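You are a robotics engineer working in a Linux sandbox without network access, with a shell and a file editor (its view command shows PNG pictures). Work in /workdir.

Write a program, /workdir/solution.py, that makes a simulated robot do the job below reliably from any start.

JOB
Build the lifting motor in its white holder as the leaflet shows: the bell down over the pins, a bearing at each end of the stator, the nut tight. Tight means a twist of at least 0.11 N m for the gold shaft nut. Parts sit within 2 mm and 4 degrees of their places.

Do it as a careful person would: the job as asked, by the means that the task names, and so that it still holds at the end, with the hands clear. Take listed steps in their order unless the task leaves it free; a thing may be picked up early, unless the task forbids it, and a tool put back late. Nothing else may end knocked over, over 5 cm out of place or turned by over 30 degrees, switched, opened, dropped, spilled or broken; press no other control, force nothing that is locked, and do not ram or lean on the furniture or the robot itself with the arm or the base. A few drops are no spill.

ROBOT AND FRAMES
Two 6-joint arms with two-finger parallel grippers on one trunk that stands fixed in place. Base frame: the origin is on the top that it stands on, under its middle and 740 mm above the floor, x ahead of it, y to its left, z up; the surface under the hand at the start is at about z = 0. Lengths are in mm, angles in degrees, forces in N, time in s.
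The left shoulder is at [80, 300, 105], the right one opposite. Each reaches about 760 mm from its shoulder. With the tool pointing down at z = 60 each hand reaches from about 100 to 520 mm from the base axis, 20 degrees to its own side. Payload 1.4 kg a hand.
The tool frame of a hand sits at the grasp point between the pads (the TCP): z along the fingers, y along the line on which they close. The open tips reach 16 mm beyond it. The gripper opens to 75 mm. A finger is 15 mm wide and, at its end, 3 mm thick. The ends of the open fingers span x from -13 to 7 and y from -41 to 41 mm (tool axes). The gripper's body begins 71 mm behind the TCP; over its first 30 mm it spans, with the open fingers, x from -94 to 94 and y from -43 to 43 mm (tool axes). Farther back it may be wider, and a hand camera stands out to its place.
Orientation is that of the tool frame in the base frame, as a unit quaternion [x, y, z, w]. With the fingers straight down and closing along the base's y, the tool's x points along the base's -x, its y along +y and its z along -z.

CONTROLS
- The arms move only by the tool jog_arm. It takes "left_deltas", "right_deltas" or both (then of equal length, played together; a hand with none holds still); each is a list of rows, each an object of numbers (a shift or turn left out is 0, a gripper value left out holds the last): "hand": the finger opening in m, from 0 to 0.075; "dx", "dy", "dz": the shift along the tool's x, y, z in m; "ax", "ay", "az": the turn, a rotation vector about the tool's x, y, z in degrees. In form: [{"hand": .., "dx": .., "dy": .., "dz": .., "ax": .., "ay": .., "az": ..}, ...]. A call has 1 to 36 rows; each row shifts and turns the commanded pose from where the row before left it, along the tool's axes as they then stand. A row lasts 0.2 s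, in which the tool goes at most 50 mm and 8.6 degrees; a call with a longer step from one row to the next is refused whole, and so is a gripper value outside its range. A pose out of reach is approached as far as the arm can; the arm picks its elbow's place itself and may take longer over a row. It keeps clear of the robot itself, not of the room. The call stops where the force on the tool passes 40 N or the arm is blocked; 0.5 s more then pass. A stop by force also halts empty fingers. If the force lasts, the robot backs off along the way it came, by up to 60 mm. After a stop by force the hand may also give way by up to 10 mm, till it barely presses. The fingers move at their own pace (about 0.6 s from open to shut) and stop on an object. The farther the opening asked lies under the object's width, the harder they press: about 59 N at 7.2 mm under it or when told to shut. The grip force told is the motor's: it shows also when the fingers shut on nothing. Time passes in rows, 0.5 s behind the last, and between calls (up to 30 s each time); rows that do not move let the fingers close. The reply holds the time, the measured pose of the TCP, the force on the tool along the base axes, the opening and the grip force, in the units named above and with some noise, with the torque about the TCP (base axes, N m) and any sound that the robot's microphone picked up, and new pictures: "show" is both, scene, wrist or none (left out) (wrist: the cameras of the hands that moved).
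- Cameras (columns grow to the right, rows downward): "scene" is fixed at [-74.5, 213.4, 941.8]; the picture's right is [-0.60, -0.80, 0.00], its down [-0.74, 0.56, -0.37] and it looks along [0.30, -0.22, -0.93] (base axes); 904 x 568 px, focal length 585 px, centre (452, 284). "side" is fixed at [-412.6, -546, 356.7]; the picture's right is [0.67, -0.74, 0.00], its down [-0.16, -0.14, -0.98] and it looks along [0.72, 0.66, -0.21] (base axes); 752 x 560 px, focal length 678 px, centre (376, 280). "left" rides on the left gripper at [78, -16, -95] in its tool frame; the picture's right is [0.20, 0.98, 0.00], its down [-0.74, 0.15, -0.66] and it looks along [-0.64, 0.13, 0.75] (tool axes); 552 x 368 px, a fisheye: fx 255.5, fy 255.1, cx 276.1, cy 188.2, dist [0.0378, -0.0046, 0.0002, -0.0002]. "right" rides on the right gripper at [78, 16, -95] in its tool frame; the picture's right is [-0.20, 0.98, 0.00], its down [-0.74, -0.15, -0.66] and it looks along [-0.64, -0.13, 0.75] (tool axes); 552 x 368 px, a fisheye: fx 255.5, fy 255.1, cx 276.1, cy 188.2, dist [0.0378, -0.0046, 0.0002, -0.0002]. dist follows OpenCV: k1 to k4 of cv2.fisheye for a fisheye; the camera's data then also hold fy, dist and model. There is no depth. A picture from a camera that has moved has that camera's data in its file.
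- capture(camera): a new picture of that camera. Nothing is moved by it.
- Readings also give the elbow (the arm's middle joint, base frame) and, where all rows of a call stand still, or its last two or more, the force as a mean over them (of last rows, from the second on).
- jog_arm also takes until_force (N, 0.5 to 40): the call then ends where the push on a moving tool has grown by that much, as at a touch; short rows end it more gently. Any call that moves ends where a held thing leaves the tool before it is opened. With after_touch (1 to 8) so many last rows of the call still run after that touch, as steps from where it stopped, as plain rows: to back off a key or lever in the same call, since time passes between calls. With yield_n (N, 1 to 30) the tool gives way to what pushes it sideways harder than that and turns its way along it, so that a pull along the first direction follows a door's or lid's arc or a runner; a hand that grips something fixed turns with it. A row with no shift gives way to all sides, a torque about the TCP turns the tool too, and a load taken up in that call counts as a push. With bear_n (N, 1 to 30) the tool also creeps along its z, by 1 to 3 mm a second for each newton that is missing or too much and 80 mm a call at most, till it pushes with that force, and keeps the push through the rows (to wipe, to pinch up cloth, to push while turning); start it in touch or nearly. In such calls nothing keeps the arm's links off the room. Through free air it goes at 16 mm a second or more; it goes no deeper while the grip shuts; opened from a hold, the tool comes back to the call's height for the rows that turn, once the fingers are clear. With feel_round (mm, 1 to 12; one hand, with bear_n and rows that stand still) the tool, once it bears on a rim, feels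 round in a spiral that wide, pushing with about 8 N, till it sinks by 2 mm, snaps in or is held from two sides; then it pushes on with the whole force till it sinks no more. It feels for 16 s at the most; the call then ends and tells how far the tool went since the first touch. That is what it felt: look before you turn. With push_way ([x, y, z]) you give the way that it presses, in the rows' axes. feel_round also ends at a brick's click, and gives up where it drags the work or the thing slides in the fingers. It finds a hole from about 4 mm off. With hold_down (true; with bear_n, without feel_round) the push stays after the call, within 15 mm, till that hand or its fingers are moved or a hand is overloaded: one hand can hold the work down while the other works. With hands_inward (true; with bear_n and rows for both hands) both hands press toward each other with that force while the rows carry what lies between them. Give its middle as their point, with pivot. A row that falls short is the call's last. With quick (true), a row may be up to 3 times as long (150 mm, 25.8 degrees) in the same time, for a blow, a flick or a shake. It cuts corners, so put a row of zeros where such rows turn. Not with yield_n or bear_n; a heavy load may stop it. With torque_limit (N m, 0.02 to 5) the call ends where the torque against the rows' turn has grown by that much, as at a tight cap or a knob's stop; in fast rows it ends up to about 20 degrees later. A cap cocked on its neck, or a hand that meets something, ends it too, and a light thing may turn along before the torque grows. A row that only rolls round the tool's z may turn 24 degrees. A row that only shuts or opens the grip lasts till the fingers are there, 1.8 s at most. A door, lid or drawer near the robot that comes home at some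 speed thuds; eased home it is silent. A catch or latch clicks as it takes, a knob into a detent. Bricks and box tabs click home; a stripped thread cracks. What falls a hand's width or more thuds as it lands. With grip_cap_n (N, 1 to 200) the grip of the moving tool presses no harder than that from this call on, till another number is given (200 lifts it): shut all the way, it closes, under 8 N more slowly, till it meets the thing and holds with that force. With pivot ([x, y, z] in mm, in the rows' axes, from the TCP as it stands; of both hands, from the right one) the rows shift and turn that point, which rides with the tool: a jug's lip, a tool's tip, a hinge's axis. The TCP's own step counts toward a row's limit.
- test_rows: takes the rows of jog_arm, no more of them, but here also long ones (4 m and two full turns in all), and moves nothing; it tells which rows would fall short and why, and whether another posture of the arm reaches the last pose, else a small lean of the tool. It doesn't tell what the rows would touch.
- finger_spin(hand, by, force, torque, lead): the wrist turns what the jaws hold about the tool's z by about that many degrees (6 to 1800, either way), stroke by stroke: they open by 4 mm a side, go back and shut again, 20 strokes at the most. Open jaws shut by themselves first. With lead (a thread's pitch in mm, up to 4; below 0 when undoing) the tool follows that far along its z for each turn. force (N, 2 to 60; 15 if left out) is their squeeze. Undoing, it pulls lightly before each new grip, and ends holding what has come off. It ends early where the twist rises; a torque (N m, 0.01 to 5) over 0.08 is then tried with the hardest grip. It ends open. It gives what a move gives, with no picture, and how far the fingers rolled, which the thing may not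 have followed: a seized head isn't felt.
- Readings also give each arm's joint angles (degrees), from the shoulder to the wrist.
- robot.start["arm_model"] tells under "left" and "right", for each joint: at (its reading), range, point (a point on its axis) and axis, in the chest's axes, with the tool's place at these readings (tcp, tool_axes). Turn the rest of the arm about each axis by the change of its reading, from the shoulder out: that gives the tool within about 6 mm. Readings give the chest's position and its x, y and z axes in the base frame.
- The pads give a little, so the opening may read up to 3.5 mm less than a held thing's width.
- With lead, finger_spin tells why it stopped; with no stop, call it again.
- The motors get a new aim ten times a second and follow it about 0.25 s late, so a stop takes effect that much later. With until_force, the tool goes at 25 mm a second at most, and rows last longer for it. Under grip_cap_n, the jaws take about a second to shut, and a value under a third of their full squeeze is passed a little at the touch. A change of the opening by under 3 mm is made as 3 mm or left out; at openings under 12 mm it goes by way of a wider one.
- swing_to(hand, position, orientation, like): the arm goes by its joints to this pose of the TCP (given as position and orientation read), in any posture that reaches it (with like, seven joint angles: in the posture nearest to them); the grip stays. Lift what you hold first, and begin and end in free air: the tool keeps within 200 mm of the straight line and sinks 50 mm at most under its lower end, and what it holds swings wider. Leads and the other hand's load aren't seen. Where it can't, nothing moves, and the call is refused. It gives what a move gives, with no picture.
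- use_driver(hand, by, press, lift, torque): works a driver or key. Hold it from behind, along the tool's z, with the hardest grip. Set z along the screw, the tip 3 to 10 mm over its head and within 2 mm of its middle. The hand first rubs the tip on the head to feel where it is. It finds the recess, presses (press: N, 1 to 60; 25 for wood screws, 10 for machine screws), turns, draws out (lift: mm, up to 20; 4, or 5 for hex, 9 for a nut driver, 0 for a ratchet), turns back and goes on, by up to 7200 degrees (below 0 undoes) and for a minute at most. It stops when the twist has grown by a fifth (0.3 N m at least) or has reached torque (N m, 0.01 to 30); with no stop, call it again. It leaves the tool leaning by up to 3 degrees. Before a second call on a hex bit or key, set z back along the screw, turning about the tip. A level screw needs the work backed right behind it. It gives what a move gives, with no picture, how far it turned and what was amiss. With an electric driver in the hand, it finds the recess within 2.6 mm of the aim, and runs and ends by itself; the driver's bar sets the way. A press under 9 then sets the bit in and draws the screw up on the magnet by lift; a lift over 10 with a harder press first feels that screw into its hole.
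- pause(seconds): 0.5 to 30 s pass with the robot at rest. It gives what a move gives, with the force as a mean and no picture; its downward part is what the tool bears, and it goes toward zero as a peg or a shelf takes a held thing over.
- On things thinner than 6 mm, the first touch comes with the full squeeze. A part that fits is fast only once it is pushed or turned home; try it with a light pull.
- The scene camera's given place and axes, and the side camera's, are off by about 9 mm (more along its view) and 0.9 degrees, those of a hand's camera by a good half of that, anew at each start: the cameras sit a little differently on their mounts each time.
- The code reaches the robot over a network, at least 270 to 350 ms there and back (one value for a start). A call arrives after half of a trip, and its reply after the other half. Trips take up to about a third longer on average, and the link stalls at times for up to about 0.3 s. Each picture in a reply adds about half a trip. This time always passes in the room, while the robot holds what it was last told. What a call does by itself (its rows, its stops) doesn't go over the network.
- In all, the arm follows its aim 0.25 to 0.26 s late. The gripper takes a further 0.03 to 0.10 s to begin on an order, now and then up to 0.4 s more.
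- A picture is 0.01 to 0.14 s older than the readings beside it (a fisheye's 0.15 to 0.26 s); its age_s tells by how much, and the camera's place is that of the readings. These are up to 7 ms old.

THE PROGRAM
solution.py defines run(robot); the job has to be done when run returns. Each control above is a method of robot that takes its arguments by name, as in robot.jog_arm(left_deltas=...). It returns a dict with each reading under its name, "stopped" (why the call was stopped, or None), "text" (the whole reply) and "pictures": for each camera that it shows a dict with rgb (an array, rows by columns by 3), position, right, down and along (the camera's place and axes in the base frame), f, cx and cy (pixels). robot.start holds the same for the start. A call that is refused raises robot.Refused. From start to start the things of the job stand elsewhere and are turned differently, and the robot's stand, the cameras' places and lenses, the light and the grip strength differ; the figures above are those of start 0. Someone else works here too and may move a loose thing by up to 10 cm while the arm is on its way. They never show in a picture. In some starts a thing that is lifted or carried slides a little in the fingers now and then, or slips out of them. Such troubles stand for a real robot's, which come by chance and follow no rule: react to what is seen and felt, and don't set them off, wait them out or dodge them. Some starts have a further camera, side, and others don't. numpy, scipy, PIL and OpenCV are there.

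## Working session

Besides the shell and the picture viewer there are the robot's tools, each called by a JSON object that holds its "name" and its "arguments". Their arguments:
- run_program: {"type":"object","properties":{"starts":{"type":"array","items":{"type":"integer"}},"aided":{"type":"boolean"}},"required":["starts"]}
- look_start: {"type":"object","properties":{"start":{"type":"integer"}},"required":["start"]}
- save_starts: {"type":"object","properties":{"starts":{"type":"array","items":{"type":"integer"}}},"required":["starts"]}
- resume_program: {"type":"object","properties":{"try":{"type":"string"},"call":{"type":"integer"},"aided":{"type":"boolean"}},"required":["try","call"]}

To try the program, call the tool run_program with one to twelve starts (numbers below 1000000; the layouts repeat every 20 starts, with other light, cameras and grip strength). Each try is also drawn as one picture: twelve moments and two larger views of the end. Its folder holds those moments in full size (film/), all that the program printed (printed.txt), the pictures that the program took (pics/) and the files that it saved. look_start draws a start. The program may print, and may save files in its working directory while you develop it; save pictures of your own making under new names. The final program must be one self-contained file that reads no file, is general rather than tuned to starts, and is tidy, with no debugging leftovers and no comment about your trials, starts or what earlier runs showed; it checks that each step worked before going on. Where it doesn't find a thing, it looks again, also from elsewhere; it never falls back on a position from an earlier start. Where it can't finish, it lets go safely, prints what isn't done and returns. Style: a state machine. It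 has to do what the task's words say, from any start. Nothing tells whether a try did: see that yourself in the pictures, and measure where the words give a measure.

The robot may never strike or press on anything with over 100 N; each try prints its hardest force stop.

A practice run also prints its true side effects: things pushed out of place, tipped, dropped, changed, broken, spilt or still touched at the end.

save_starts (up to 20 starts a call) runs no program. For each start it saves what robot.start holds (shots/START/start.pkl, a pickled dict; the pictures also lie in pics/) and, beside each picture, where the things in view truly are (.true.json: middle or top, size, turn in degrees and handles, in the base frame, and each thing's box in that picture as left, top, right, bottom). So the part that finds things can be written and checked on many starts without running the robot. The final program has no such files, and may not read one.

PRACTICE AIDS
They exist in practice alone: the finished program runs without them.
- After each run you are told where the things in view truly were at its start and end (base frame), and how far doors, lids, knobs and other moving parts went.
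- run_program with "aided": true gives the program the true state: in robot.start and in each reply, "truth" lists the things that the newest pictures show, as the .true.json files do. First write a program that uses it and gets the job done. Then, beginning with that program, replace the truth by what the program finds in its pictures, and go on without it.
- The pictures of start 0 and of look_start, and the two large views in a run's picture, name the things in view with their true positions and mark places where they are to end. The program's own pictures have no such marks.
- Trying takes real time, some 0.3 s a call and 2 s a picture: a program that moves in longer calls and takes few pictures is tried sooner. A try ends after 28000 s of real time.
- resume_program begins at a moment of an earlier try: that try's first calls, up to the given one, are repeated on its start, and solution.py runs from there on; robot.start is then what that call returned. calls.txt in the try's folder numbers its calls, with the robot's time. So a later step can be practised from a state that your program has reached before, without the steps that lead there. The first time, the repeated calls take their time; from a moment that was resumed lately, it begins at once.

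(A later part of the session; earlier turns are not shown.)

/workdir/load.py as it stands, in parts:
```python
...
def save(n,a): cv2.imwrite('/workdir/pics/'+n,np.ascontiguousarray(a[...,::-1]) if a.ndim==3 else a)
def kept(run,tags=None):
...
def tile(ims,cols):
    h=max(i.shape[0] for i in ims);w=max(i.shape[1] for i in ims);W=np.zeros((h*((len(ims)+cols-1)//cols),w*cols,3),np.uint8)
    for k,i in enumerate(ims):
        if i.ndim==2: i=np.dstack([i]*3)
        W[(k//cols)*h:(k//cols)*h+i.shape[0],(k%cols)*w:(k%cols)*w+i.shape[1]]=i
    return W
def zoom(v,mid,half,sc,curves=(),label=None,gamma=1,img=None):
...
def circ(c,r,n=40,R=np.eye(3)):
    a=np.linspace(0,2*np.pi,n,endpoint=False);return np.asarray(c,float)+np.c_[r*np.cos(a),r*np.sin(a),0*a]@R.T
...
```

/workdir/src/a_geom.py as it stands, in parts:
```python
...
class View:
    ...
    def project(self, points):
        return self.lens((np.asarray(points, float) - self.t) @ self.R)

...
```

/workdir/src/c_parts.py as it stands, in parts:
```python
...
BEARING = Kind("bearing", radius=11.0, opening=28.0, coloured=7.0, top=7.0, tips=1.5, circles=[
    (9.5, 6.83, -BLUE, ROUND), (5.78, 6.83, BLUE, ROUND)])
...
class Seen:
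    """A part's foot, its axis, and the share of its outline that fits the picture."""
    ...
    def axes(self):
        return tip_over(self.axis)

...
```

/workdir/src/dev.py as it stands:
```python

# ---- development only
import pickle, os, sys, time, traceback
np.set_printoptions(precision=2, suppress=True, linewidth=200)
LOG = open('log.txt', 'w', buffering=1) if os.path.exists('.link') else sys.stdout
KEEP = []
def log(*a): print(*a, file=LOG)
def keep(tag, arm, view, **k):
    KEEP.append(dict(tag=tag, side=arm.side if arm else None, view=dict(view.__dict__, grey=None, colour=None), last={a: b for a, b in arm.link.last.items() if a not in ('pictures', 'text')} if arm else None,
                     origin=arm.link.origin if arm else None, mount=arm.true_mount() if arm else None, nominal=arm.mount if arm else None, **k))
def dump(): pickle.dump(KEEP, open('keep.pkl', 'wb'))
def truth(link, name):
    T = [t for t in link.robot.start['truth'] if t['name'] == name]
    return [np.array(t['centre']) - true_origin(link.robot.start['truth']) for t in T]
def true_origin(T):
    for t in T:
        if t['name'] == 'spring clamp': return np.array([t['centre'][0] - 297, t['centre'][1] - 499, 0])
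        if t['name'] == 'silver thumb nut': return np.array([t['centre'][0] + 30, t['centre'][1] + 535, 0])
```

{"name": "run_program", "arguments": {"starts": [41,33,34,35,36,37,38,39,44,45,52,43]}}

```text
start 41: the program ran to its end; ended at 706 s after 375 calls; force stops 0; side effects: none; picture: runs/027_start41/film.png
truly, at the start (base frame, mm): red motor bell middle [93.0, 73.0, 24.0], turned -113.0 degrees; ball bearing middle [190.0, 231.0, 24.0], turned -98.0 degrees; wound stator middle [208.0, -164.0, 16.0], turned 92.0 degrees; ball bearing middle [177.0, 132.0, 24.0], turned -98.0 degrees; gold shaft nut middle [184.0, 182.0, 28.0], turned 82.0 degrees; green cell middle [234.0, -461.0, 41.0], turned 90.0 degrees; green cell middle [234.0, -507.0, 41.0], turned 90.0 degrees; green cell middle [234.0, -553.0, 41.0], turned 90.0 degrees; wooden cell rack middle [234.0, -530.0, 15.0], turned -90.0 degrees; green cell middle [234.0, -599.0, 41.0], turned 90.0 degrees; silver thumb nut middle [154.0, -595.0, 8.0], turned 90.0 degrees; spring clamp middle [481.0, 439.0, 13.0], turned 125.0 degrees; bearing peg board middle [184.0, 182.0, 13.0], turned -98.0 degrees; leaflet middle [354.0, -211.0, 133.0], turned -92.0 degrees; white pack shell middle [199.0, -730.0, 49.0], turned -90.0 degrees; leaflet middle [488.0, -730.0, 133.0], turned -90.0 degrees
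truly, at the end (base frame, mm): red motor bell middle [184.0, -60.0, 32.0], turned -104.0 degrees; ball bearing middle [184.0, -60.0, 43.0], turned -93.0 degrees; wound stator middle [184.0, -60.0, 31.0], turned 19.0 degrees; ball bearing middle [184.0, -60.0, 19.0], turned -146.0 degrees; gold shaft nut middle [184.0, -60.0, 56.0], turned 110.0 degrees; green cell middle [234.0, -461.0, 41.0], turned 90.0 degrees; green cell middle [234.0, -507.0, 41.0], turned 90.0 degrees; green cell middle [234.0, -553.0, 41.0], turned 90.0 degrees; wooden cell rack middle [234.0, -530.0, 15.0], turned -90.0 degrees; green cell middle [234.0, -599.0, 41.0], turned 90.0 degrees; silver thumb nut middle [154.0, -595.0, 8.0], turned 90.0 degrees; bearing peg board middle [184.0, 182.0, 13.0], turned -98.0 degrees; leaflet middle [354.0, -211.0, 133.0], turned -92.0 degrees; spring clamp middle [481.0, 439.0, 13.0], turned 125.0 degrees; white pack shell middle [199.0, -730.0, 49.0], turned -90.0 degrees; leaflet middle [488.0, -730.0, 133.0], turned -90.0 degrees
lift: the bell slipped out of the fingers
The nut takes a twist of 0.30 N m.
The motor is built and the nut is tight.

start 33: the program ran to its end; ended at 796 s after 436 calls; force stops 0; side effects: none; picture: runs/027_start33/film.png
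truly, at the start (base frame, mm): red motor bell middle [241.0, -9.0, 24.0], turned -116.0 degrees; ball bearing middle [269.0, 198.0, 24.0], turned -120.0 degrees; wound stator middle [345.0, -227.0, 16.0], turned -76.0 degrees; ball bearing middle [219.0, 111.0, 24.0], turned -120.0 degrees; gold shaft nut middle [244.0, 154.0, 28.0], turned 60.0 degrees; leaflet middle [564.0, -272.0, 133.0], turned -74.0 degrees; bearing peg board middle [244.0, 154.0, 13.0], turned -120.0 degrees; spring clamp middle [581.0, 389.0, 13.0], turned 125.0 degrees; green cell middle [334.0, -511.0, 41.0], turned 90.0 degrees; green cell middle [334.0, -557.0, 41.0], turned 90.0 degrees; wooden cell rack middle [334.0, -580.0, 15.0], turned -90.0 degrees; green cell middle [334.0, -603.0, 41.0], turned 90.0 degrees; green cell middle [334.0, -649.0, 41.0], turned 90.0 degrees; silver thumb nut middle [254.0, -645.0, 8.0], turned 90.0 degrees
truly, at the end (base frame, mm): red motor bell middle [284.0, -110.0, 32.0], turned -164.0 degrees; ball bearing middle [284.0, -110.0, 19.0], turned -173.0 degrees; wound stator middle [283.0, -110.0, 31.0], turned -28.0 degrees; ball bearing middle [284.0, -110.0, 43.0], turned 122.0 degrees; gold shaft nut middle [284.0, -110.0, 56.0], turned 9.0 degrees; green cell middle [334.0, -511.0, 41.0], turned 90.0 degrees; bearing peg board middle [244.0, 154.0, 13.0], turned -120.0 degrees; green cell middle [334.0, -557.0, 41.0], turned 90.0 degrees; wooden cell rack middle [334.0, -580.0, 15.0], turned -90.0 degrees; green cell middle [334.0, -603.0, 41.0], turned 90.0 degrees; silver thumb nut middle [254.0, -645.0, 8.0], turned 90.0 degrees; green cell middle [334.0, -649.0, 41.0], turned 90.0 degrees; spring clamp middle [581.0, 389.0, 13.0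], turned 125.0 degrees; leaflet middle [564.0, -272.0, 133.0], turned -74.0 degrees; white pack shell middle [299.0, -780.0, 49.0], turned -90.0 degrees
The nut takes a twist of 0.33 N m.
The motor is built and the nut is tight.

start 34: the program ran to its end; ended at 702 s after 382 calls; force stops 0; side effects: none; picture: runs/027_start34/film.png
truly, at the start (base frame, mm): red motor bell middle [206.0, 138.0, 24.0], turned -20.0 degrees; ball bearing middle [429.0, 263.0, 24.0], turned -122.0 degrees; wound stator middle [199.0, -169.0, 16.0], turned -14.0 degrees; ball bearing middle [376.0, 178.0, 24.0], turned -122.0 degrees; gold shaft nut middle [403.0, 220.0, 28.0], turned 58.0 degrees; bearing peg board middle [403.0, 220.0, 13.0], turned -122.0 degrees; green cell middle [284.0, -411.0, 41.0], turned 90.0 degrees; green cell middle [284.0, -457.0, 41.0], turned 90.0 degrees; wooden cell rack middle [284.0, -480.0, 15.0], turned -90.0 degrees; green cell middle [284.0, -503.0, 41.0], turned 90.0 degrees; leaflet middle [466.0, -113.0, 133.0], turned -82.0 degrees; spring clamp middle [531.0, 489.0, 13.0], turned 125.0 degrees; green cell middle [284.0, -549.0, 41.0], turned 90.0 degrees; silver thumb nut middle [204.0, -545.0, 8.0], turned 90.0 degrees; white pack shell middle [249.0, -680.0, 49.0], turned -90.0 degrees; leaflet middle [538.0, -680.0, 133.0], turned -90.0 degrees
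truly, at the end (base frame, mm): red motor bell middle [234.0, -10.0, 32.0], turned -44.0 degrees; ball bearing middle [234.0, -10.0, 43.0], turned 165.0 degrees; wound stator middle [234.0, -10.0, 31.0], turned 1.0 degrees; ball bearing middle [234.0, -10.0, 19.0], turned 119.0 degrees; gold shaft nut middle [234.0, -10.0, 56.0], turned 48.0 degrees; green cell middle [284.0, -411.0, 41.0], turned 90.0 degrees; green cell middle [284.0, -457.0, 41.0], turned 90.0 degrees; green cell middle [284.0, -503.0, 41.0], turned 90.0 degrees; wooden cell rack middle [284.0, -480.0, 15.0], turned -90.0 degrees; green cell middle [284.0, -549.0, 41.0], turned 90.0 degrees; silver thumb nut middle [204.0, -545.0, 8.0], turned 90.0 degrees; white pack shell middle [249.0, -680.0, 49.0], turned -90.0 degrees; bearing peg board middle [403.0, 220.0, 13.0], turned -122.0 degrees; spring clamp middle [531.0, 489.0, 13.0], turned 125.0 degrees; leaflet middle [466.0, -113.0, 133.0], turned -82.0 degrees; leaflet middle [538.0, -680.0, 133.0], turned -90.0 degrees
The nut takes a twist of 0.26 N m.
The motor is built and the nut is tight.

start 35: the program ran to its end; ended at 690 s after 374 calls; force stops 0; side effects: none; picture: runs/027_start35/film.png
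truly, at the start (base frame, mm): red motor bell middle [94.0, 69.0, 24.0], turned 40.0 degrees; ball bearing middle [311.0, 198.0, 24.0], turned -78.0 degrees; wound stator middle [238.0, -139.0, 16.0], turned -123.0 degrees; ball bearing middle [332.0, 100.0, 24.0], turned -78.0 degrees; gold shaft nut middle [321.0, 149.0, 28.0], turned 102.0 degrees; green cell middle [284.0, -361.0, 41.0], turned 90.0 degrees; green cell middle [284.0, -407.0, 41.0], turned 90.0 degrees; bearing peg board middle [321.0, 149.0, 13.0], turned -78.0 degrees; wooden cell rack middle [284.0, -430.0, 15.0], turned -90.0 degrees; green cell middle [284.0, -453.0, 41.0], turned 90.0 degrees; green cell middle [284.0, -499.0, 41.0], turned 90.0 degrees; spring clamp middle [531.0, 539.0, 13.0], turned 125.0 degrees; silver thumb nut middle [204.0, -495.0, 8.0], turned 90.0 degrees; leaflet middle [559.0, 3.0, 133.0], turned -88.0 degrees; leaflet middle [538.0, -630.0, 133.0], turned -90.0 degrees; white pack shell middle [249.0, -630.0, 49.0], turned -90.0 degrees
truly, at the end (base frame, mm): red motor bell middle [234.0, 40.0, 32.0], turned 16.0 degrees; ball bearing middle [234.0, 40.0, 19.0], turned -131.0 degrees; wound stator middle [234.0, 41.0, 31.0], turned -161.0 degrees; ball bearing middle [234.0, 40.0, 43.0], turned -126.0 degrees; gold shaft nut middle [234.0, 40.0, 56.0], turned 113.0 degrees; green cell middle [284.0, -361.0, 41.0], turned 90.0 degrees; green cell middle [284.0, -407.0, 41.0], turned 90.0 degrees; green cell middle [284.0, -453.0, 41.0], turned 90.0 degrees; wooden cell rack middle [284.0, -430.0, 15.0], turned -90.0 degrees; green cell middle [284.0, -499.0, 41.0], turned 90.0 degrees; silver thumb nut middle [204.0, -495.0, 8.0], turned 90.0 degrees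; white pack shell middle [249.0, -630.0, 49.0], turned -90.0 degrees; bearing peg board middle [321.0, 149.0, 13.0], turned -78.0 degrees; spring clamp middle [531.0, 539.0, 13.0], turned 125.0 degrees; leaflet middle [538.0, -630.0, 133.0], turned -90.0 degrees
The nut takes a twist of 0.36 N m.
The motor is built and the nut is tight.

start 36: the program ran to its end; ended at 686 s after 396 calls; force stops 0; side effects: none; picture: runs/027_start36/film.png
truly, at the start (base frame, mm): red motor bell middle [116.0, -3.0, 24.0], turned -12.0 degrees; ball bearing middle [389.0, 192.0, 24.0], turned -87.0 degrees; wound stator middle [78.0, -85.0, 16.0], turned -170.0 degrees; ball bearing middle [395.0, 92.0, 24.0], turned -87.0 degrees; gold shaft nut middle [392.0, 142.0, 28.0], turned 93.0 degrees; green cell middle [284.0, -411.0, 41.0], turned 90.0 degrees; bearing peg board middle [392.0, 142.0, 13.0], turned -87.0 degrees; green cell middle [284.0, -457.0, 41.0], turned 90.0 degrees; leaflet middle [565.0, -128.0, 133.0], turned -86.0 degrees; wooden cell rack middle [284.0, -480.0, 15.0], turned -90.0 degrees; green cell middle [284.0, -503.0, 41.0], turned 90.0 degrees; spring clamp middle [531.0, 489.0, 13.0], turned 125.0 degrees; green cell middle [284.0, -549.0, 41.0], turned 90.0 degrees; silver thumb nut middle [204.0, -545.0, 8.0], turned 90.0 degrees; leaflet middle [538.0, -680.0, 133.0], turned -90.0 degrees; white pack shell middle [249.0, -680.0, 49.0], turned -90.0 degrees
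truly, at the end (base frame, mm): red motor bell middle [234.0, -10.0, 32.0], turned -44.0 degrees; ball bearing middle [234.0, -10.0, 19.0], turned -145.0 degrees; wound stator middle [235.0, -10.0, 31.0], turned -151.0 degrees; ball bearing middle [234.0, -10.0, 43.0], turned -34.0 degrees; gold shaft nut middle [234.0, -10.0, 56.0], turned 39.0 degrees; green cell middle [284.0, -411.0, 41.0], turned 90.0 degrees; green cell middle [284.0, -457.0, 41.0], turned 90.0 degrees; green cell middle [284.0, -503.0, 41.0], turned 90.0 degrees; wooden cell rack middle [284.0, -480.0, 15.0], turned -90.0 degrees; silver thumb nut middle [204.0, -545.0, 8.0], turned 90.0 degrees; white pack shell middle [249.0, -680.0, 49.0], turned -90.0 degrees; bearing peg board middle [392.0, 142.0, 13.0], turned -87.0 degrees; spring clamp middle [531.0, 489.0, 13.0], turned 125.0 degrees; leaflet middle [538.0, -680.0, 133.0], turned -90.0 degrees; leaflet middle [565.0, -128.0, 133.0], turned -86.0 degrees
The nut takes a twist of 0.23 N m.
The motor is built and the nut is tight.

start 37: the program ran to its end; ended at 724 s after 398 calls; force stops 0; side effects: none; picture: runs/027_start37/film.png
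truly, at the start (base frame, mm): red motor bell middle [125.0, 53.0, 24.0], turned 148.0 degrees; ball bearing middle [370.0, 83.0, 24.0], turned -110.0 degrees; wound stator middle [77.0, -141.0, 16.0], turned 128.0 degrees; ball bearing middle [336.0, -11.0, 24.0], turned -110.0 degrees; gold shaft nut middle [353.0, 36.0, 28.0], turned 70.0 degrees; spring clamp middle [531.0, 389.0, 13.0], turned 125.0 degrees; leaflet middle [581.0, -129.0, 133.0], turned -91.0 degrees; green cell middle [284.0, -511.0, 41.0], turned 90.0 degrees; bearing peg board middle [353.0, 36.0, 13.0], turned -110.0 degrees; green cell middle [284.0, -557.0, 41.0], turned 90.0 degrees; wooden cell rack middle [284.0, -580.0, 15.0], turned -90.0 degrees; green cell middle [284.0, -603.0, 41.0], turned 90.0 degrees; green cell middle [284.0, -649.0, 41.0], turned 90.0 degrees; silver thumb nut middle [204.0, -645.0, 8.0], turned 90.0 degrees
truly, at the end (base frame, mm): red motor bell middle [234.0, -110.0, 32.0], turned 136.0 degrees; ball bearing middle [234.0, -110.0, 19.0], turned -79.0 degrees; wound stator middle [234.0, -110.0, 31.0], turned 116.0 degrees; ball bearing middle [234.0, -110.0, 43.0], turned -124.0 degrees; gold shaft nut middle [234.0, -110.0, 56.0], turned -153.0 degrees; green cell middle [284.0, -511.0, 41.0], turned 90.0 degrees; green cell middle [284.0, -557.0, 41.0], turned 90.0 degrees; wooden cell rack middle [284.0, -580.0, 15.0], turned -90.0 degrees; green cell middle [284.0, -603.0, 41.0], turned 90.0 degrees; silver thumb nut middle [204.0, -645.0, 8.0], turned 90.0 degrees; green cell middle [284.0, -649.0, 41.0], turned 90.0 degrees; bearing peg board middle [353.0, 36.0, 13.0], turned -110.0 degrees; spring clamp middle [531.0, 389.0, 13.0], turned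 125.0 degrees; white pack shell middle [249.0, -780.0, 49.0], turned -90.0 degrees
The nut takes a twist of 0.38 N m.
The motor is built and the nut is tight.

start 38: the program ran to its end; ended at 732 s after 399 calls; force stops 0; side effects: none; picture: runs/027_start38/film.png
truly, at the start (base frame, mm): red motor bell middle [258.0, 139.0, 24.0], turned -83.0 degrees; ball bearing middle [313.0, 318.0, 24.0], turned -110.0 degrees; wound stator middle [122.0, -105.0, 16.0], turned -3.0 degrees; ball bearing middle [279.0, 224.0, 24.0], turned -110.0 degrees; gold shaft nut middle [296.0, 271.0, 28.0], turned 70.0 degrees; bearing peg board middle [296.0, 271.0, 13.0], turned -110.0 degrees; green cell middle [334.0, -411.0, 41.0], turned 90.0 degrees; leaflet middle [500.0, -145.0, 133.0], turned -83.0 degrees; green cell middle [334.0, -457.0, 41.0], turned 90.0 degrees; wooden cell rack middle [334.0, -480.0, 15.0], turned -90.0 degrees; green cell middle [334.0, -503.0, 41.0], turned 90.0 degrees; green cell middle [334.0, -549.0, 41.0], turned 90.0 degrees; spring clamp middle [581.0, 489.0, 13.0], turned 125.0 degrees; silver thumb nut middle [254.0, -545.0, 8.0], turned 90.0 degrees; white pack shell middle [299.0, -680.0, 49.0], turned -90.0 degrees; leaflet middle [588.0, -680.0, 133.0], turned -90.0 degrees
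truly, at the end (base frame, mm): red motor bell middle [284.0, -10.0, 32.0], turned -104.0 degrees; ball bearing middle [284.0, -10.0, 19.0], turned 172.0 degrees; wound stator middle [284.0, -9.0, 31.0], turned -39.0 degrees; ball bearing middle [284.0, -10.0, 43.0], turned -162.0 degrees; gold shaft nut middle [284.0, -10.0, 56.0], turned 62.0 degrees; green cell middle [334.0, -411.0, 41.0], turned 90.0 degrees; green cell middle [334.0, -457.0, 41.0], turned 90.0 degrees; green cell middle [334.0, -503.0, 41.0], turned 90.0 degrees; wooden cell rack middle [334.0, -480.0, 15.0], turned -90.0 degrees; silver thumb nut middle [254.0, -545.0, 8.0], turned 90.0 degrees; green cell middle [334.0, -549.0, 41.0], turned 90.0 degrees; bearing peg board middle [295.0, 271.0, 13.0], turned -110.0 degrees; white pack shell middle [299.0, -680.0, 49.0], turned -90.0 degrees; leaflet middle [500.0, -145.0, 133.0], turned -83.0 degrees; spring clamp middle [581.0, 489.0, 13.0], turned 125.0 degrees
The nut takes a twist of 0.38 N m.
The motor is built and the nut is tight.

start 39: the program ran to its end; ended at 658 s after 350 calls; force stops 0; side effects: none; picture: runs/027_start39/film.png
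truly, at the start (base frame, mm): red motor bell middle [222.0, 96.0, 24.0], turned 135.0 degrees; ball bearing middle [346.0, 260.0, 24.0], turned -105.0 degrees; wound stator middle [142.0, -184.0, 16.0], turned -125.0 degrees; ball bearing middle [320.0, 164.0, 24.0], turned -105.0 degrees; gold shaft nut middle [333.0, 212.0, 28.0], turned 75.0 degrees; bearing peg board middle [333.0, 212.0, 13.0], turned -105.0 degrees; green cell middle [334.0, -411.0, 41.0], turned 90.0 degrees; green cell middle [334.0, -457.0, 41.0], turned 90.0 degrees; wooden cell rack middle [334.0, -480.0, 15.0], turned -90.0 degrees; green cell middle [334.0, -503.0, 41.0], turned 90.0 degrees; green cell middle [334.0, -549.0, 41.0], turned 90.0 degrees; spring clamp middle [581.0, 489.0, 13.0], turned 125.0 degrees; silver thumb nut middle [254.0, -545.0, 8.0], turned 90.0 degrees; leaflet middle [550.0, 22.0, 133.0], turned -100.0 degrees; white pack shell middle [299.0, -680.0, 49.0], turned -90.0 degrees; leaflet middle [588.0, -680.0, 133.0], turned -90.0 degrees
truly, at the end (base frame, mm): red motor bell middle [284.0, -10.0, 32.0], turned 136.0 degrees; ball bearing middle [284.0, -10.0, 19.0], turned -168.0 degrees; wound stator middle [284.0, -9.0, 31.0], turned -83.0 degrees; ball bearing middle [284.0, -10.0, 43.0], turned -143.0 degrees; gold shaft nut middle [284.0, -10.0, 56.0], turned 80.0 degrees; green cell middle [334.0, -411.0, 41.0], turned 90.0 degrees; green cell middle [334.0, -457.0, 41.0], turned 90.0 degrees; green cell middle [334.0, -503.0, 41.0], turned 90.0 degrees; wooden cell rack middle [334.0, -480.0, 15.0], turned -90.0 degrees; silver thumb nut middle [254.0, -545.0, 8.0], turned 90.0 degrees; green cell middle [334.0, -549.0, 41.0], turned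 90.0 degrees; bearing peg board middle [333.0, 212.0, 13.0], turned -105.0 degrees; white pack shell middle [299.0, -680.0, 49.0], turned -90.0 degrees; spring clamp middle [581.0, 489.0, 13.0], turned 125.0 degrees
The nut takes a twist of 0.23 N m.
The motor is built and the nut is tight.

start 44: the program ran to its end; ended at 746 s after 460 calls; force stops 0; side effects: none; picture: runs/027_start44/film.png
truly, at the start (base frame, mm): red motor bell middle [262.0, 63.0, 24.0], turned 8.0 degrees; ball bearing middle [319.0, 258.0, 24.0], turned -122.0 degrees; wound stator middle [160.0, -202.0, 16.0], turned -153.0 degrees; ball bearing middle [265.0, 174.0, 24.0], turned -122.0 degrees; gold shaft nut middle [292.0, 216.0, 28.0], turned 58.0 degrees; bearing peg board middle [292.0, 216.0, 13.0], turned -122.0 degrees; green cell middle [334.0, -461.0, 41.0], turned 90.0 degrees; green cell middle [334.0, -507.0, 41.0], turned 90.0 degrees; leaflet middle [561.0, -100.0, 133.0], turned -91.0 degrees; spring clamp middle [581.0, 439.0, 13.0], turned 125.0 degrees; wooden cell rack middle [334.0, -530.0, 15.0], turned -90.0 degrees; green cell middle [334.0, -553.0, 41.0], turned 90.0 degrees; green cell middle [334.0, -599.0, 41.0], turned 90.0 degrees; silver thumb nut middle [254.0, -595.0, 8.0], turned 90.0 degrees
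truly, at the end (base frame, mm): red motor bell middle [284.0, -60.0, 32.0], turned -29.0 degrees; ball bearing middle [284.0, -61.0, 19.0], turned 118.0 degrees; wound stator middle [284.0, -61.0, 31.0], turned -84.0 degrees; ball bearing middle [284.0, -67.0, 53.0], turned -180.0 degrees; gold shaft nut middle [292.0, 216.0, 28.0], turned 58.0 degrees; green cell middle [334.0, -461.0, 41.0], turned 90.0 degrees; green cell middle [334.0, -507.0, 41.0], turned 90.0 degrees; bearing peg board middle [292.0, 216.0, 13.0], turned -122.0 degrees; green cell middle [334.0, -553.0, 41.0], turned 90.0 degrees; wooden cell rack middle [334.0, -530.0, 15.0], turned -90.0 degrees; silver thumb nut middle [254.0, -595.0, 8.0], turned 90.0 degrees; green cell middle [334.0, -599.0, 41.0], turned 90.0 degrees; white pack shell middle [299.0, -730.0, 49.0], turned -90.0 degrees; spring clamp middle [581.0, 439.0, 13.0], turned 125.0 degrees
check: the bearing isn't on the holder's axis
pick_up: the fingers didn't shut on the fallen bearing
pick_up: the fingers didn't shut on the fallen bearing
pick_up: the fingers didn't shut on the fallen bearing
pick_up: the fingers didn't shut on the fallen bearing
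pick_up: the fingers didn't shut on the fallen bearing
pick_up: the fingers didn't shut on the fallen bearing
pick_up: the fingers didn't shut on the fallen bearing
pick_up: the fingers didn't shut on the fallen bearing
Not done: the upper bearing; the nut, tight

start 45: the program ran to its end; ended at 680 s after 355 calls; force stops 0; side effects: none; picture: runs/027_start45/film.png
truly, at the start (base frame, mm): red motor bell middle [230.0, 127.0, 24.0], turned 174.0 degrees; ball bearing middle [248.0, 305.0, 24.0], turned -62.0 degrees; wound stator middle [68.0, -86.0, 16.0], turned -150.0 degrees; ball bearing middle [295.0, 216.0, 24.0], turned -62.0 degrees; gold shaft nut middle [272.0, 261.0, 28.0], turned 118.0 degrees; green cell middle [234.0, -411.0, 41.0], turned 90.0 degrees; bearing peg board middle [272.0, 261.0, 13.0], turned -62.0 degrees; leaflet middle [414.0, -141.0, 133.0], turned -79.0 degrees; green cell middle [234.0, -457.0, 41.0], turned 90.0 degrees; wooden cell rack middle [234.0, -480.0, 15.0], turned -90.0 degrees; green cell middle [234.0, -503.0, 41.0], turned 90.0 degrees; spring clamp middle [481.0, 489.0, 13.0], turned 125.0 degrees; green cell middle [234.0, -549.0, 41.0], turned 90.0 degrees; silver thumb nut middle [154.0, -545.0, 8.0], turned 90.0 degrees; white pack shell middle [199.0, -680.0, 49.0], turned -90.0 degrees; leaflet middle [488.0, -680.0, 133.0], turned -90.0 degrees
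truly, at the end (base frame, mm): red motor bell middle [184.0, -10.0, 32.0], turned -164.0 degrees; ball bearing middle [184.0, -10.0, 19.0], turned -115.0 degrees; wound stator middle [184.0, -9.0, 31.0], turned -92.0 degrees; ball bearing middle [184.0, -10.0, 43.0], turned -130.0 degrees; gold shaft nut middle [184.0, -10.0, 56.0], turned 106.0 degrees; green cell middle [234.0, -411.0, 41.0], turned 90.0 degrees; green cell middle [234.0, -457.0, 41.0], turned 90.0 degrees; green cell middle [234.0, -503.0, 41.0], turned 90.0 degrees; wooden cell rack middle [234.0, -480.0, 15.0], turned -90.0 degrees; green cell middle [234.0, -549.0, 41.0], turned 90.0 degrees; bearing peg board middle [271.0, 261.0, 13.0], turned -62.0 degrees; silver thumb nut middle [154.0, -545.0, 8.0], turned 90.0 degrees; spring clamp middle [481.0, 489.0, 13.0], turned 125.0 degrees; leaflet middle [414.0, -141.0, 133.0], turned -79.0 degrees; white pack shell middle [199.0, -680.0, 49.0], turned -90.0 degrees; leaflet middle [488.0, -680.0, 133.0], turned -90.0 degrees
The nut takes a twist of 0.30 N m.
The motor is built and the nut is tight.

start 52: the program ran to its end; ended at 712 s after 381 calls; force stops 0; side effects: none; picture: runs/027_start52/film.png
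truly, at the start (base frame, mm): red motor bell middle [159.0, 87.0, 24.0], turned -51.0 degrees; ball bearing middle [393.0, 178.0, 24.0], turned -58.0 degrees; wound stator middle [239.0, -201.0, 16.0], turned 168.0 degrees; ball bearing middle [446.0, 93.0, 24.0], turned -58.0 degrees; gold shaft nut middle [419.0, 136.0, 28.0], turned 122.0 degrees; leaflet middle [501.0, -203.0, 133.0], turned -86.0 degrees; bearing peg board middle [419.0, 136.0, 13.0], turned -58.0 degrees; green cell middle [284.0, -461.0, 41.0], turned 90.0 degrees; spring clamp middle [531.0, 439.0, 13.0], turned 125.0 degrees; green cell middle [284.0, -507.0, 41.0], turned 90.0 degrees; wooden cell rack middle [284.0, -530.0, 15.0], turned -90.0 degrees; green cell middle [284.0, -553.0, 41.0], turned 90.0 degrees; green cell middle [284.0, -599.0, 41.0], turned 90.0 degrees; silver thumb nut middle [204.0, -595.0, 8.0], turned 90.0 degrees
truly, at the end (base frame, mm): red motor bell middle [234.0, -60.0, 32.0], turned -104.0 degrees; ball bearing middle [234.0, -60.0, 19.0], turned -123.0 degrees; wound stator middle [234.0, -59.0, 31.0], turned 175.0 degrees; ball bearing middle [234.0, -60.0, 43.0], turned -161.0 degrees; gold shaft nut middle [234.0, -60.0, 56.0], turned 124.0 degrees; green cell middle [284.0, -461.0, 41.0], turned 90.0 degrees; green cell middle [284.0, -507.0, 41.0], turned 90.0 degrees; green cell middle [284.0, -553.0, 41.0], turned 90.0 degrees; wooden cell rack middle [284.0, -530.0, 15.0], turned -90.0 degrees; green cell middle [284.0, -599.0, 41.0], turned 90.0 degrees; bearing peg board middle [419.0, 136.0, 13.0], turned -58.0 degrees; spring clamp middle [531.0, 439.0, 13.0], turned 125.0 degrees; leaflet middle [501.0, -203.0, 133.0], turned -86.0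 degrees
The nut takes a twist of 0.28 N m.
The motor is built and the nut is tight.

start 43: the program ran to its end; ended at 636 s after 349 calls; force stops 0; side effects: none; picture: runs/027_start43/film.png
truly, at the start (base frame, mm): red motor bell middle [118.0, -67.0, 24.0], turned 41.0 degrees; ball bearing middle [114.0, 119.0, 24.0], turned -57.0 degrees; wound stator middle [287.0, -134.0, 16.0], turned -45.0 degrees; ball bearing middle [169.0, 35.0, 24.0], turned -57.0 degrees; gold shaft nut middle [141.0, 77.0, 28.0], turned 123.0 degrees; leaflet middle [513.0, -238.0, 133.0], turned -95.0 degrees; spring clamp middle [481.0, 339.0, 13.0], turned 125.0 degrees; green cell middle [234.0, -561.0, 41.0], turned 90.0 degrees; bearing peg board middle [141.0, 77.0, 13.0], turned -57.0 degrees; green cell middle [234.0, -607.0, 41.0], turned 90.0 degrees; wooden cell rack middle [234.0, -630.0, 15.0], turned -90.0 degrees; green cell middle [234.0, -653.0, 41.0], turned 90.0 degrees; green cell middle [234.0, -699.0, 41.0], turned 90.0 degrees
truly, at the end (base frame, mm): red motor bell middle [184.0, -160.0, 32.0], turned 16.0 degrees; ball bearing middle [184.0, -160.0, 43.0], turned -106.0 degrees; wound stator middle [184.0, -160.0, 31.0], turned -46.0 degrees; ball bearing middle [184.0, -160.0, 19.0], turned -97.0 degrees; gold shaft nut middle [184.0, -160.0, 56.0], turned 139.0 degrees; green cell middle [234.0, -561.0, 41.0], turned 90.0 degrees; green cell middle [234.0, -607.0, 41.0], turned 90.0 degrees; wooden cell rack middle [234.0, -630.0, 15.0], turned -90.0 degrees; green cell middle [234.0, -653.0, 41.0], turned 90.0 degrees; spring clamp middle [481.0, 339.0, 13.0], turned 125.0 degrees; bearing peg board middle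 [141.0, 77.0, 13.0], turned -57.0 degrees; green cell middle [234.0, -699.0, 41.0], turned 90.0 degrees; silver thumb nut middle [154.0, -695.0, 8.0], turned 90.0 degrees; leaflet middle [513.0, -238.0, 133.0], turned -95.0 degrees; white pack shell middle [199.0, -830.0, 49.0], turned -90.0 degrees
The nut takes a twist of 0.32 N m.
The motor is built and the nut is tight.
```

```bash
cd /workdir; n=$(grep -n "isn't on the holder" runs/027_start44/log.txt | cut -d: -f1); grep -v "lock " runs/027_start44/log.txt | grep -n "" | awk -F: '{print}' | sed -n '1,400p' | grep -B62 -A32 "isn't on the holder" | cut -c1-190; python3 - <<'E'
from load import *
K=kept('027_start44');print([(i,k['tag']) for i,k in enumerate(K)][50:100])
E
```

```text
251:     watch [-0.21  0.59 69.46] [-0.11  0.02] still 0.14 0.57 slid [ 0.93 -0.08 -1.76] -4.0 0.69 [-3.49  6.86 -2.22] 20.7
252: 336.8 align 230
253:        settle [ 0.41 -0.71 -6.46] [ 0.02  0.11 -0.41] [ 63.2  38.8  60.5  82.5  91.3 -76.4] [-3.49  6.86 -2.22]
254:        settle [-0.88  0.6  -0.92] [-0.02  0.22  0.05] [ 63.2  39.2  61.3  81.4  91.3 -76.9] [ 3.4 -7.2  1.7]
255:        settle [-0.29 -2.71  4.15] [-0.63 -0.12  0.05] [ 63.   39.   62.7  80.8  91.3 -77. ] [-3.2  5.2 -1.5]
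256:     watch [-0.22 -1.04 62.65] [0.09 0.1 ] still 0.09 0.44 slid [-0.76  0.23  1.57] 2.4 0.70 [ 3.2 -7.3  2.2] 20.7
257:     SLID
258:        settle [ 1.26  2.01 -1.77] [-1.43  1.69  0.29] [ 63.1  38.9  61.8  81.1  91.1 -77. ] [ 3.2 -7.3  2.2]
259:        settle [ 3.4   2.05 -0.07] [-0.85  0.46  0.43] [ 62.8  38.7  62.3  80.9  89.8 -77.4] [ 1.4 -2.7 -0.2]
260:        settle [ 0.77  0.76 -0.17] [-0.37  0.16 -0.03] [ 62.2  38.4  62.6  80.5  89.2 -77.5] [-2.1  4.5 -0.3]
261:        settle [-0.47  0.35 -0.41] [-0.08  0.03 -0.18] [ 62.   38.3  62.7  80.4  89.1 -77.7] [ 0.8 -3.3 -0.3]
262:     watch [-0.4   0.34 59.91] [-0.03 -0.01] still 0.09 0.62 slid [-1.12  0.25  1.46] 0.3 0.69 [ 3.8 -8.1  1.4] 20.7
263:        settle [ 0.59 -0.45 -0.91] [-0.01  0.03  0.02] [ 62.   38.   63.2  80.1  88.9 -77.7] [ 3.8 -8.1  1.4]
264:        settle [ 0.79 -0.77 -0.29] [-0.01  0.04  0.28] [ 62.   38.   63.4  80.   88.9 -77.8] [-2.2  3.5 -1.6]
265:        settle [ 0.17 -0.65  0.27] [0.1  0.08 0.17] [ 61.9  37.9  63.6  79.8  88.9 -77.8] [ 0.8 -2.5  0.3]
266:        settle [ 0.17 -0.75  0.27] [-0.01  0.04  0.17] [ 61.9  37.9  63.6  79.8  88.9 -77.8] [ 1.5 -2.1  0.8]
267:     watch [ 0.42 -0.21 59.8 ] [-0.02  0.27] still 0.25 0.70 slid [-0.27  0.23  0.32] 0.6 0.70 [ 1.2 -2.5 -1.8] 20.7
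268: 350.4 lower 244
269:     watch [ 1.48 -1.72 54.84] [-0.2  0.6] still 0.23 0.79 slid [ 0.14  0.15 -0.23] 1.0 0.77 [0.02 0.43 0.08] 20.7
270:   lower 7.0 push 2.0 stuck 0
271:     watch [ 1.58 -1.8  54.13] [-0.54  1.26] still 0.35 0.69 slid [-0.01  0.17 -0.12] 0.5 0.67 [-0.22 -0.18  2.5 ] 20.7
272:   lower 5.0 push 6.3 stuck 1
273:     watch [ 1.51 -1.7  54.08] [-0.8   1.72] still 0.01 0.64 slid [-0.75  0.13  1.01] -0.4 0.67 [ 1.7  -3.73  3.66] 20.7
274:   lower 0.7 push 6.9 stuck 2
275:     watch [ 1.46 -1.48 54.16] [-1.03  2.18] still 0.09 0.70 slid [-0.12  0.06  0.13] 0.7 0.67 [ 1.68 -3.8   2.7 ] 20.7
276:   lower 0.1 push 7.1 stuck 3
277:     watch [ 0.17  0.08 53.34] [-0.89  2.16] still 0.29 0.72 slid [-0.42  0.25  0.53] 0.7 0.74 [ 1.26 -3.86  2.36] 20.7
278:   lower 0.0 push 6.2 stuck 4
279:     watch [ 0.07  0.04 53.25] [-0.95  2.35] still 0.18 0.69 slid [-0.33  0.15  0.3 ] -0.0 0.67 [ 1.66 -4.91  2.89] 20.7
280:   lower 0.7 push 6.9 stuck 5
281:     watch [-0.1   0.21 53.18] [-1.03  2.64] still 0.14 0.70 slid [ 0.12  0.05 -0.17] 0.3 0.66 [ 2.17 -5.63  3.14] 20.7
282:   lower 0.1 push 6.9 stuck 6
283:     watch [-0.26  0.17 53.11] [-1.03  2.62] still 0.17 0.77 slid [-0.18  0.08  0.17] 0.9 0.72 [ 1.14 -2.9   2.51] 20.7
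284:   lower 0.1 push 6.9 stuck 7
285:     watch [-0.32  0.15 53.11] [-1.03  2.62] still 0.15 0.66 slid [-1.14  0.15  1.88] 2.5 0.64 [-1.01  1.44 -0.08] 20.7
286:   lower 0.1 push 7.0 stuck 8
287:     watch [-0.38  0.07 52.97] [-0.95  2.42] still 0.28 0.70 slid [-0.48  0.27  0.55] 0.3 0.72 [-2.23  3.06 -0.29] 20.7
288:   lower 0.0 push 6.8 stuck 9
289:     watch [-0.28 -0.29 52.69] [-0.59  2.03] still 0.08 0.52 slid [-0.99  0.11  1.47] 1.0 0.67 [-3.08  3.13 -0.04] 20.7
290:   lower 0.1 push 6.7 stuck 10
291:     watch [-0.27 -0.41 52.62] [-0.2   2.24] still 0.24 0.69 slid [-0.41  0.28  0.54] 0.6 0.70 [-0.88 -1.99  2.66] 20.7
292:   lower 0.3 push 6.9 stuck 11
293:     watch [ 0.04 -0.1  52.56] [0.24 2.54] still 0.42 0.74 slid [ 0.13  0.24 -0.34] 2.0 0.70 [-0.51 -4.57  3.95] 20.7
294:   lower 0.1 push 6.9 stuck 12
295:     watch [ 0.09 -0.09 52.55] [0.25 3.28] still 0.07 0.70 slid [-0.21  0.09  0.25] -0.0 0.70 [-0.04 -5.81  3.11] 20.7
296:   lower 0.1 push 6.9 stuck 13
297:     watch [ 0.04 -0.04 52.6 ] [-0.04  3.8 ] still 0.11 0.75 slid [-0.26  0.1   0.25] 0.1 0.75 [ 0.58 -5.31  2.68] 20.7
298:   lower 0.0 push 7.0 stuck 14
299:     watch [-0.03 -0.03 52.57] [-0.19  4.1 ] still 0.30 0.69 slid [ 0.24  0.1  -0.41] 1.1 0.67 [ 1.88 -4.63  2.6 ] 20.7
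300:   lower 0.0 push 7.0 stuck 15
301:     watch [-0.18  0.01 52.57] [-0.25  4.08] still 0.09 0.75 slid [-0.66  0.22  0.85] -0.6 0.72 [-0.34 -0.08  0.23] 20.7
302:   lower 0.0 push 6.9 stuck 16
303:     watch [-0.25  0.04 52.61] [-0.39  3.5 ] still 0.17 0.70 slid [-0.35  0.15  0.39] 0.9 0.69 [-1.43  2.97 -0.05] 20.7
304:   lower 0.0 push 7.0 stuck 17
305:     watch [-0.22 -0.01 52.58] [-0.09  2.91] still 0.12 0.75 slid [-0.19  0.06  0.11] -0.1 0.75 [-1.69  3.26 -0.21] 20.7
306:   lower 0.0 push 7.0 stuck 18
307:     watch [-0.16 -0.29 52.34] [0.19 2.32] still 0.21 0.66 slid [ 0.23  0.09 -0.33] 1.5 0.64 [-1.94  3.55  0.36] 20.7
308:   lower 0.0 push 6.8 stuck 19
309: 389.2 release 264
310: 393.6 check 267
311:   under [ 0.46  0.43 15.01] 0.6666666666666666
312:   CHECK [ 0.49  0.56 51.43] [-0.67 -0.91] 0.2459016393442623 11.42591004877653
313:TROUBLE the bearing isn't on the holder's axis
314: 394.7 recover 268
315: 398.3 review 270
316:   under [ 0.49  0.52 15.01] 0.6545454545454545
317:   review [ 0.42  0.51 44.26] 0.2459016393442623
318: 405.0 find 284
319:   found []
320:   found []
321: 411.8 hunt 287
322:   newcomers [] []
323:   stray [-0.38  2.55  0.  ] [-0.15 12.17 58.74] 128.15961719229492 -81.32346819461478 0.4688791059939045
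324: 431.8 pick_up 296
325:   pick_up right True 48.0 32.0 0
326:        settle [  1.08  -1.65 -21.54] [ 0.26  0.61 -0.7 ] [ 40.9  -1.4 109.6  49.   63.7 -49.6] [2.23 2.38 1.25]
327:        settle [-1.   -1.35 -4.22] [-0.61  0.41 -0.21] [ 40.2  -1.1 113.6  44.3  62.8 -49.6] [2.6 1.8 1.3]
328:   take [-0.81 -1.65 -0.86] [-0.4 -0.6  1. ]
329:TROUBLE the fingers didn't shut on the fallen bearing
330: 447.8 recover 304
331: 452.2 review 306
332:   under [ 0.19 -1.22 15.01] 0.6606060606060606
333:   review [ 0.21 -1.13 54.7 ] 0.16393442622950818
334: 456.7 find 309
335:   found []
336:   found []
337: 461.7 hunt 312
338:   newcomers [[  18.  -378.     5.5]] [0.97]
339:   stray [  18. -378.    0.] [   3.36 -359.03   45.48] 2.2067607915785805 123.44654461844833 0.7460441161522041
340: 480.3 pick_up 321
341:   pick_up right True 0.0 0.9906171530009934 0
342:        settle [ -1.67  -1.23 -21.62] [-0.23 -0.05 -0.88] [-29.3   4.  103.1  69.4  89.5   1.4] [ 0.41  0.28 -0.31]
343:   take [-1.01 -0.16  1.47] [ 1.1 -0.3  1.2]
344:TROUBLE the fingers didn't shut on the fallen bearing
345: 495.3 recover 328
[(50, 'watch'), (51, 'watch'), (52, 'watch'), (53, 'watch'), (54, 'watch'), (55, 'watch'), (56, 'watch'), (57, 'watch'), (58, 'check'), (59, 'hover'), (60, 'pre'), (61, 'pre'), (62, 'grip'), (63, 'watch'), (64, 'watch'), (65, 'watch'), (66, 'watch'), (67, 'watch'), (68, 'watch'), (69, 'watch'), (70, 'watch'), (71, 'watch'), (72, 'watch'), (73, 'watch'), (74, 'watch'), (75, 'watch'), (76, 'watch'), (77, 'watch'), (78, 'watch'), (79, 'watch'), (80, 'watch'), (81, 'watch'), (82, 'watch'), (83, 'watch'), (84, 'watch'), (85, 'watch'), (86, 'watch'), (87, 'watch'), (88, 'watch'), (89, 'watch'), (90, 'check'), (91, 'review'), (92, 'lying'), (93, 'lying'), (94, 'lying'), (95, 'take'), (96, 'review'),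 (97, 'lying'), (98, 'lying'), (99, 'lying')]
```

```bash
cd /workdir && grep -v "lock " runs/027_start44/log.txt | sed -n 228,252p | cut -c1-190;  OMP_NUM_THREADS=1 python3 - <<'E'
from load import *
K=kept('027_start44');ims=[]
for i in (61,62,63,64,65,66,67,68,69,70,71,75,82,89,90,91):
    k=K[i];v=k['view'];m=v.project(v.tool[1]+v.tool[0]@[0,0,14]) if i<90 else v.project([0,0,50.])
    c=[]
    if 'expected' in k:
        e=k['expected'];s=Seen(BEARING,e['foot'],e['axis']);c=[v.project(circ(s.foot+s.axis*6.83,9.5,24,s.axes()))]
    ims.append(zoom(v,m,50,3.4,c,label=f"{i} {k['tag']}",gamma=.8))
save('m.png',tile(ims,4))
E
```

```text
   found [(array([-18.6, 233.2,  20. ]), 0.98), (array([-12.6, 242.1,  -0. ]), 0.98)]
 307.6 plan 210
   plan left lean 0 yaw 0.0 [ 0.17 -0.12 44.5 ]
 307.6 approach 212
   found [(array([-18.5, 233.6,  20. ]), 1.0)]
 313.9 grip 214
        settle [  1.98  -1.27 -40.24] [ 0.37 -0.19 -0.54] [ 31.4   4.8 107.9  69.3  90.9  -3. ] [-1.38  0.79 -0.36]
        settle [-0.7   2.34 -1.7 ] [0.11 0.12 0.06] [ 32.    7.7 113.7  60.7  91.3  -3. ] [0.  0.4 2. ]
   pre [-18.5  233.58  20.02] 1.0 [-0.48 -0.96 -1.29] True
        settle [  0.48   0.96 -10.21] [-0.12 -0.38  0.16] [ 32.    7.7 114.3  60.3  91.3  -3.1] [ 3.  -0.4 -0.6]
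        settle [ 1.42 -0.49  0.82] [-0.09  0.09  0.05] [ 31.9   7.8 116.9  57.2  91.4  -3.1] [ 0.9 -0.1  1.7]
        settle [ 1.51 -0.8   0.72] [ 0.02  0.06 -0.1 ] [ 31.8   7.8 116.9  57.3  91.3  -3.1] [-1.2  0.4 -0.8]
        settle [-1.13  0.09 -0.18] [ 0.01  0.06 -0.09] [ 31.7   8.1 116.2  57.4  91.3  -3.2] [-1.1  1.3 -0.2]
        settle [-1.23  0.19 -0.09] [ 0.05  0.17 -0.09] [ 31.7   8.1 116.2  57.4  91.3  -3.2] [-1.1  0.6 -0.2]
        settle [-1.12  0.27 -0.19] [0.05 0.18 0.05] [ 31.7   8.1 116.3  57.4  91.3  -3.2] [ 0.9 -0.2  0.5]
        settle [-1.32 -0.03 -0.08] [ 0.05  0.17 -0.09] [ 31.7   8.1 116.3  57.4  91.3  -3.2] [ 0.5 -0.9 -0.2]
   pre [-18.5  233.69  20.03] 1.0 [ 0.37 -0.34  0.01] True
   gripped [-18.4  233.59  20.04] 0.8852459016393442 20.7 [-18.25 233.37  36.16]
     watch [-18.4  233.59  20.04] [-0.11  0.05] still 0.00 0.89 slid [ 0.12 -0.04 -0.2 ] -1.0 0.93 [-0.56  0.2   0.31] 20.7
 326.6 lift 226
     watch [-19.62 234.31  30.57] [ 0.26 -0.2 ] still 0.02 0.90 slid [-0.06  0.03  0.12] -0.1 0.90 [-1.05  0.37 -1.48] 20.7
     watch [-17.49 232.81  61.94] [ 0.14 -0.08] still 0.07 0.92 slid [ 0.28 -0.04 -0.49] -1.1 0.97 [-0.97  0.64 -1.88] 20.7
 331.9 carry 228
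     watch [-0.21  0.59 69.46] [-0.11  0.02] still 0.14 0.57 slid [ 0.93 -0.08 -1.76] -4.0 0.69 [-3.49  6.86 -2.22] 20.7
 336.8 align 230
```

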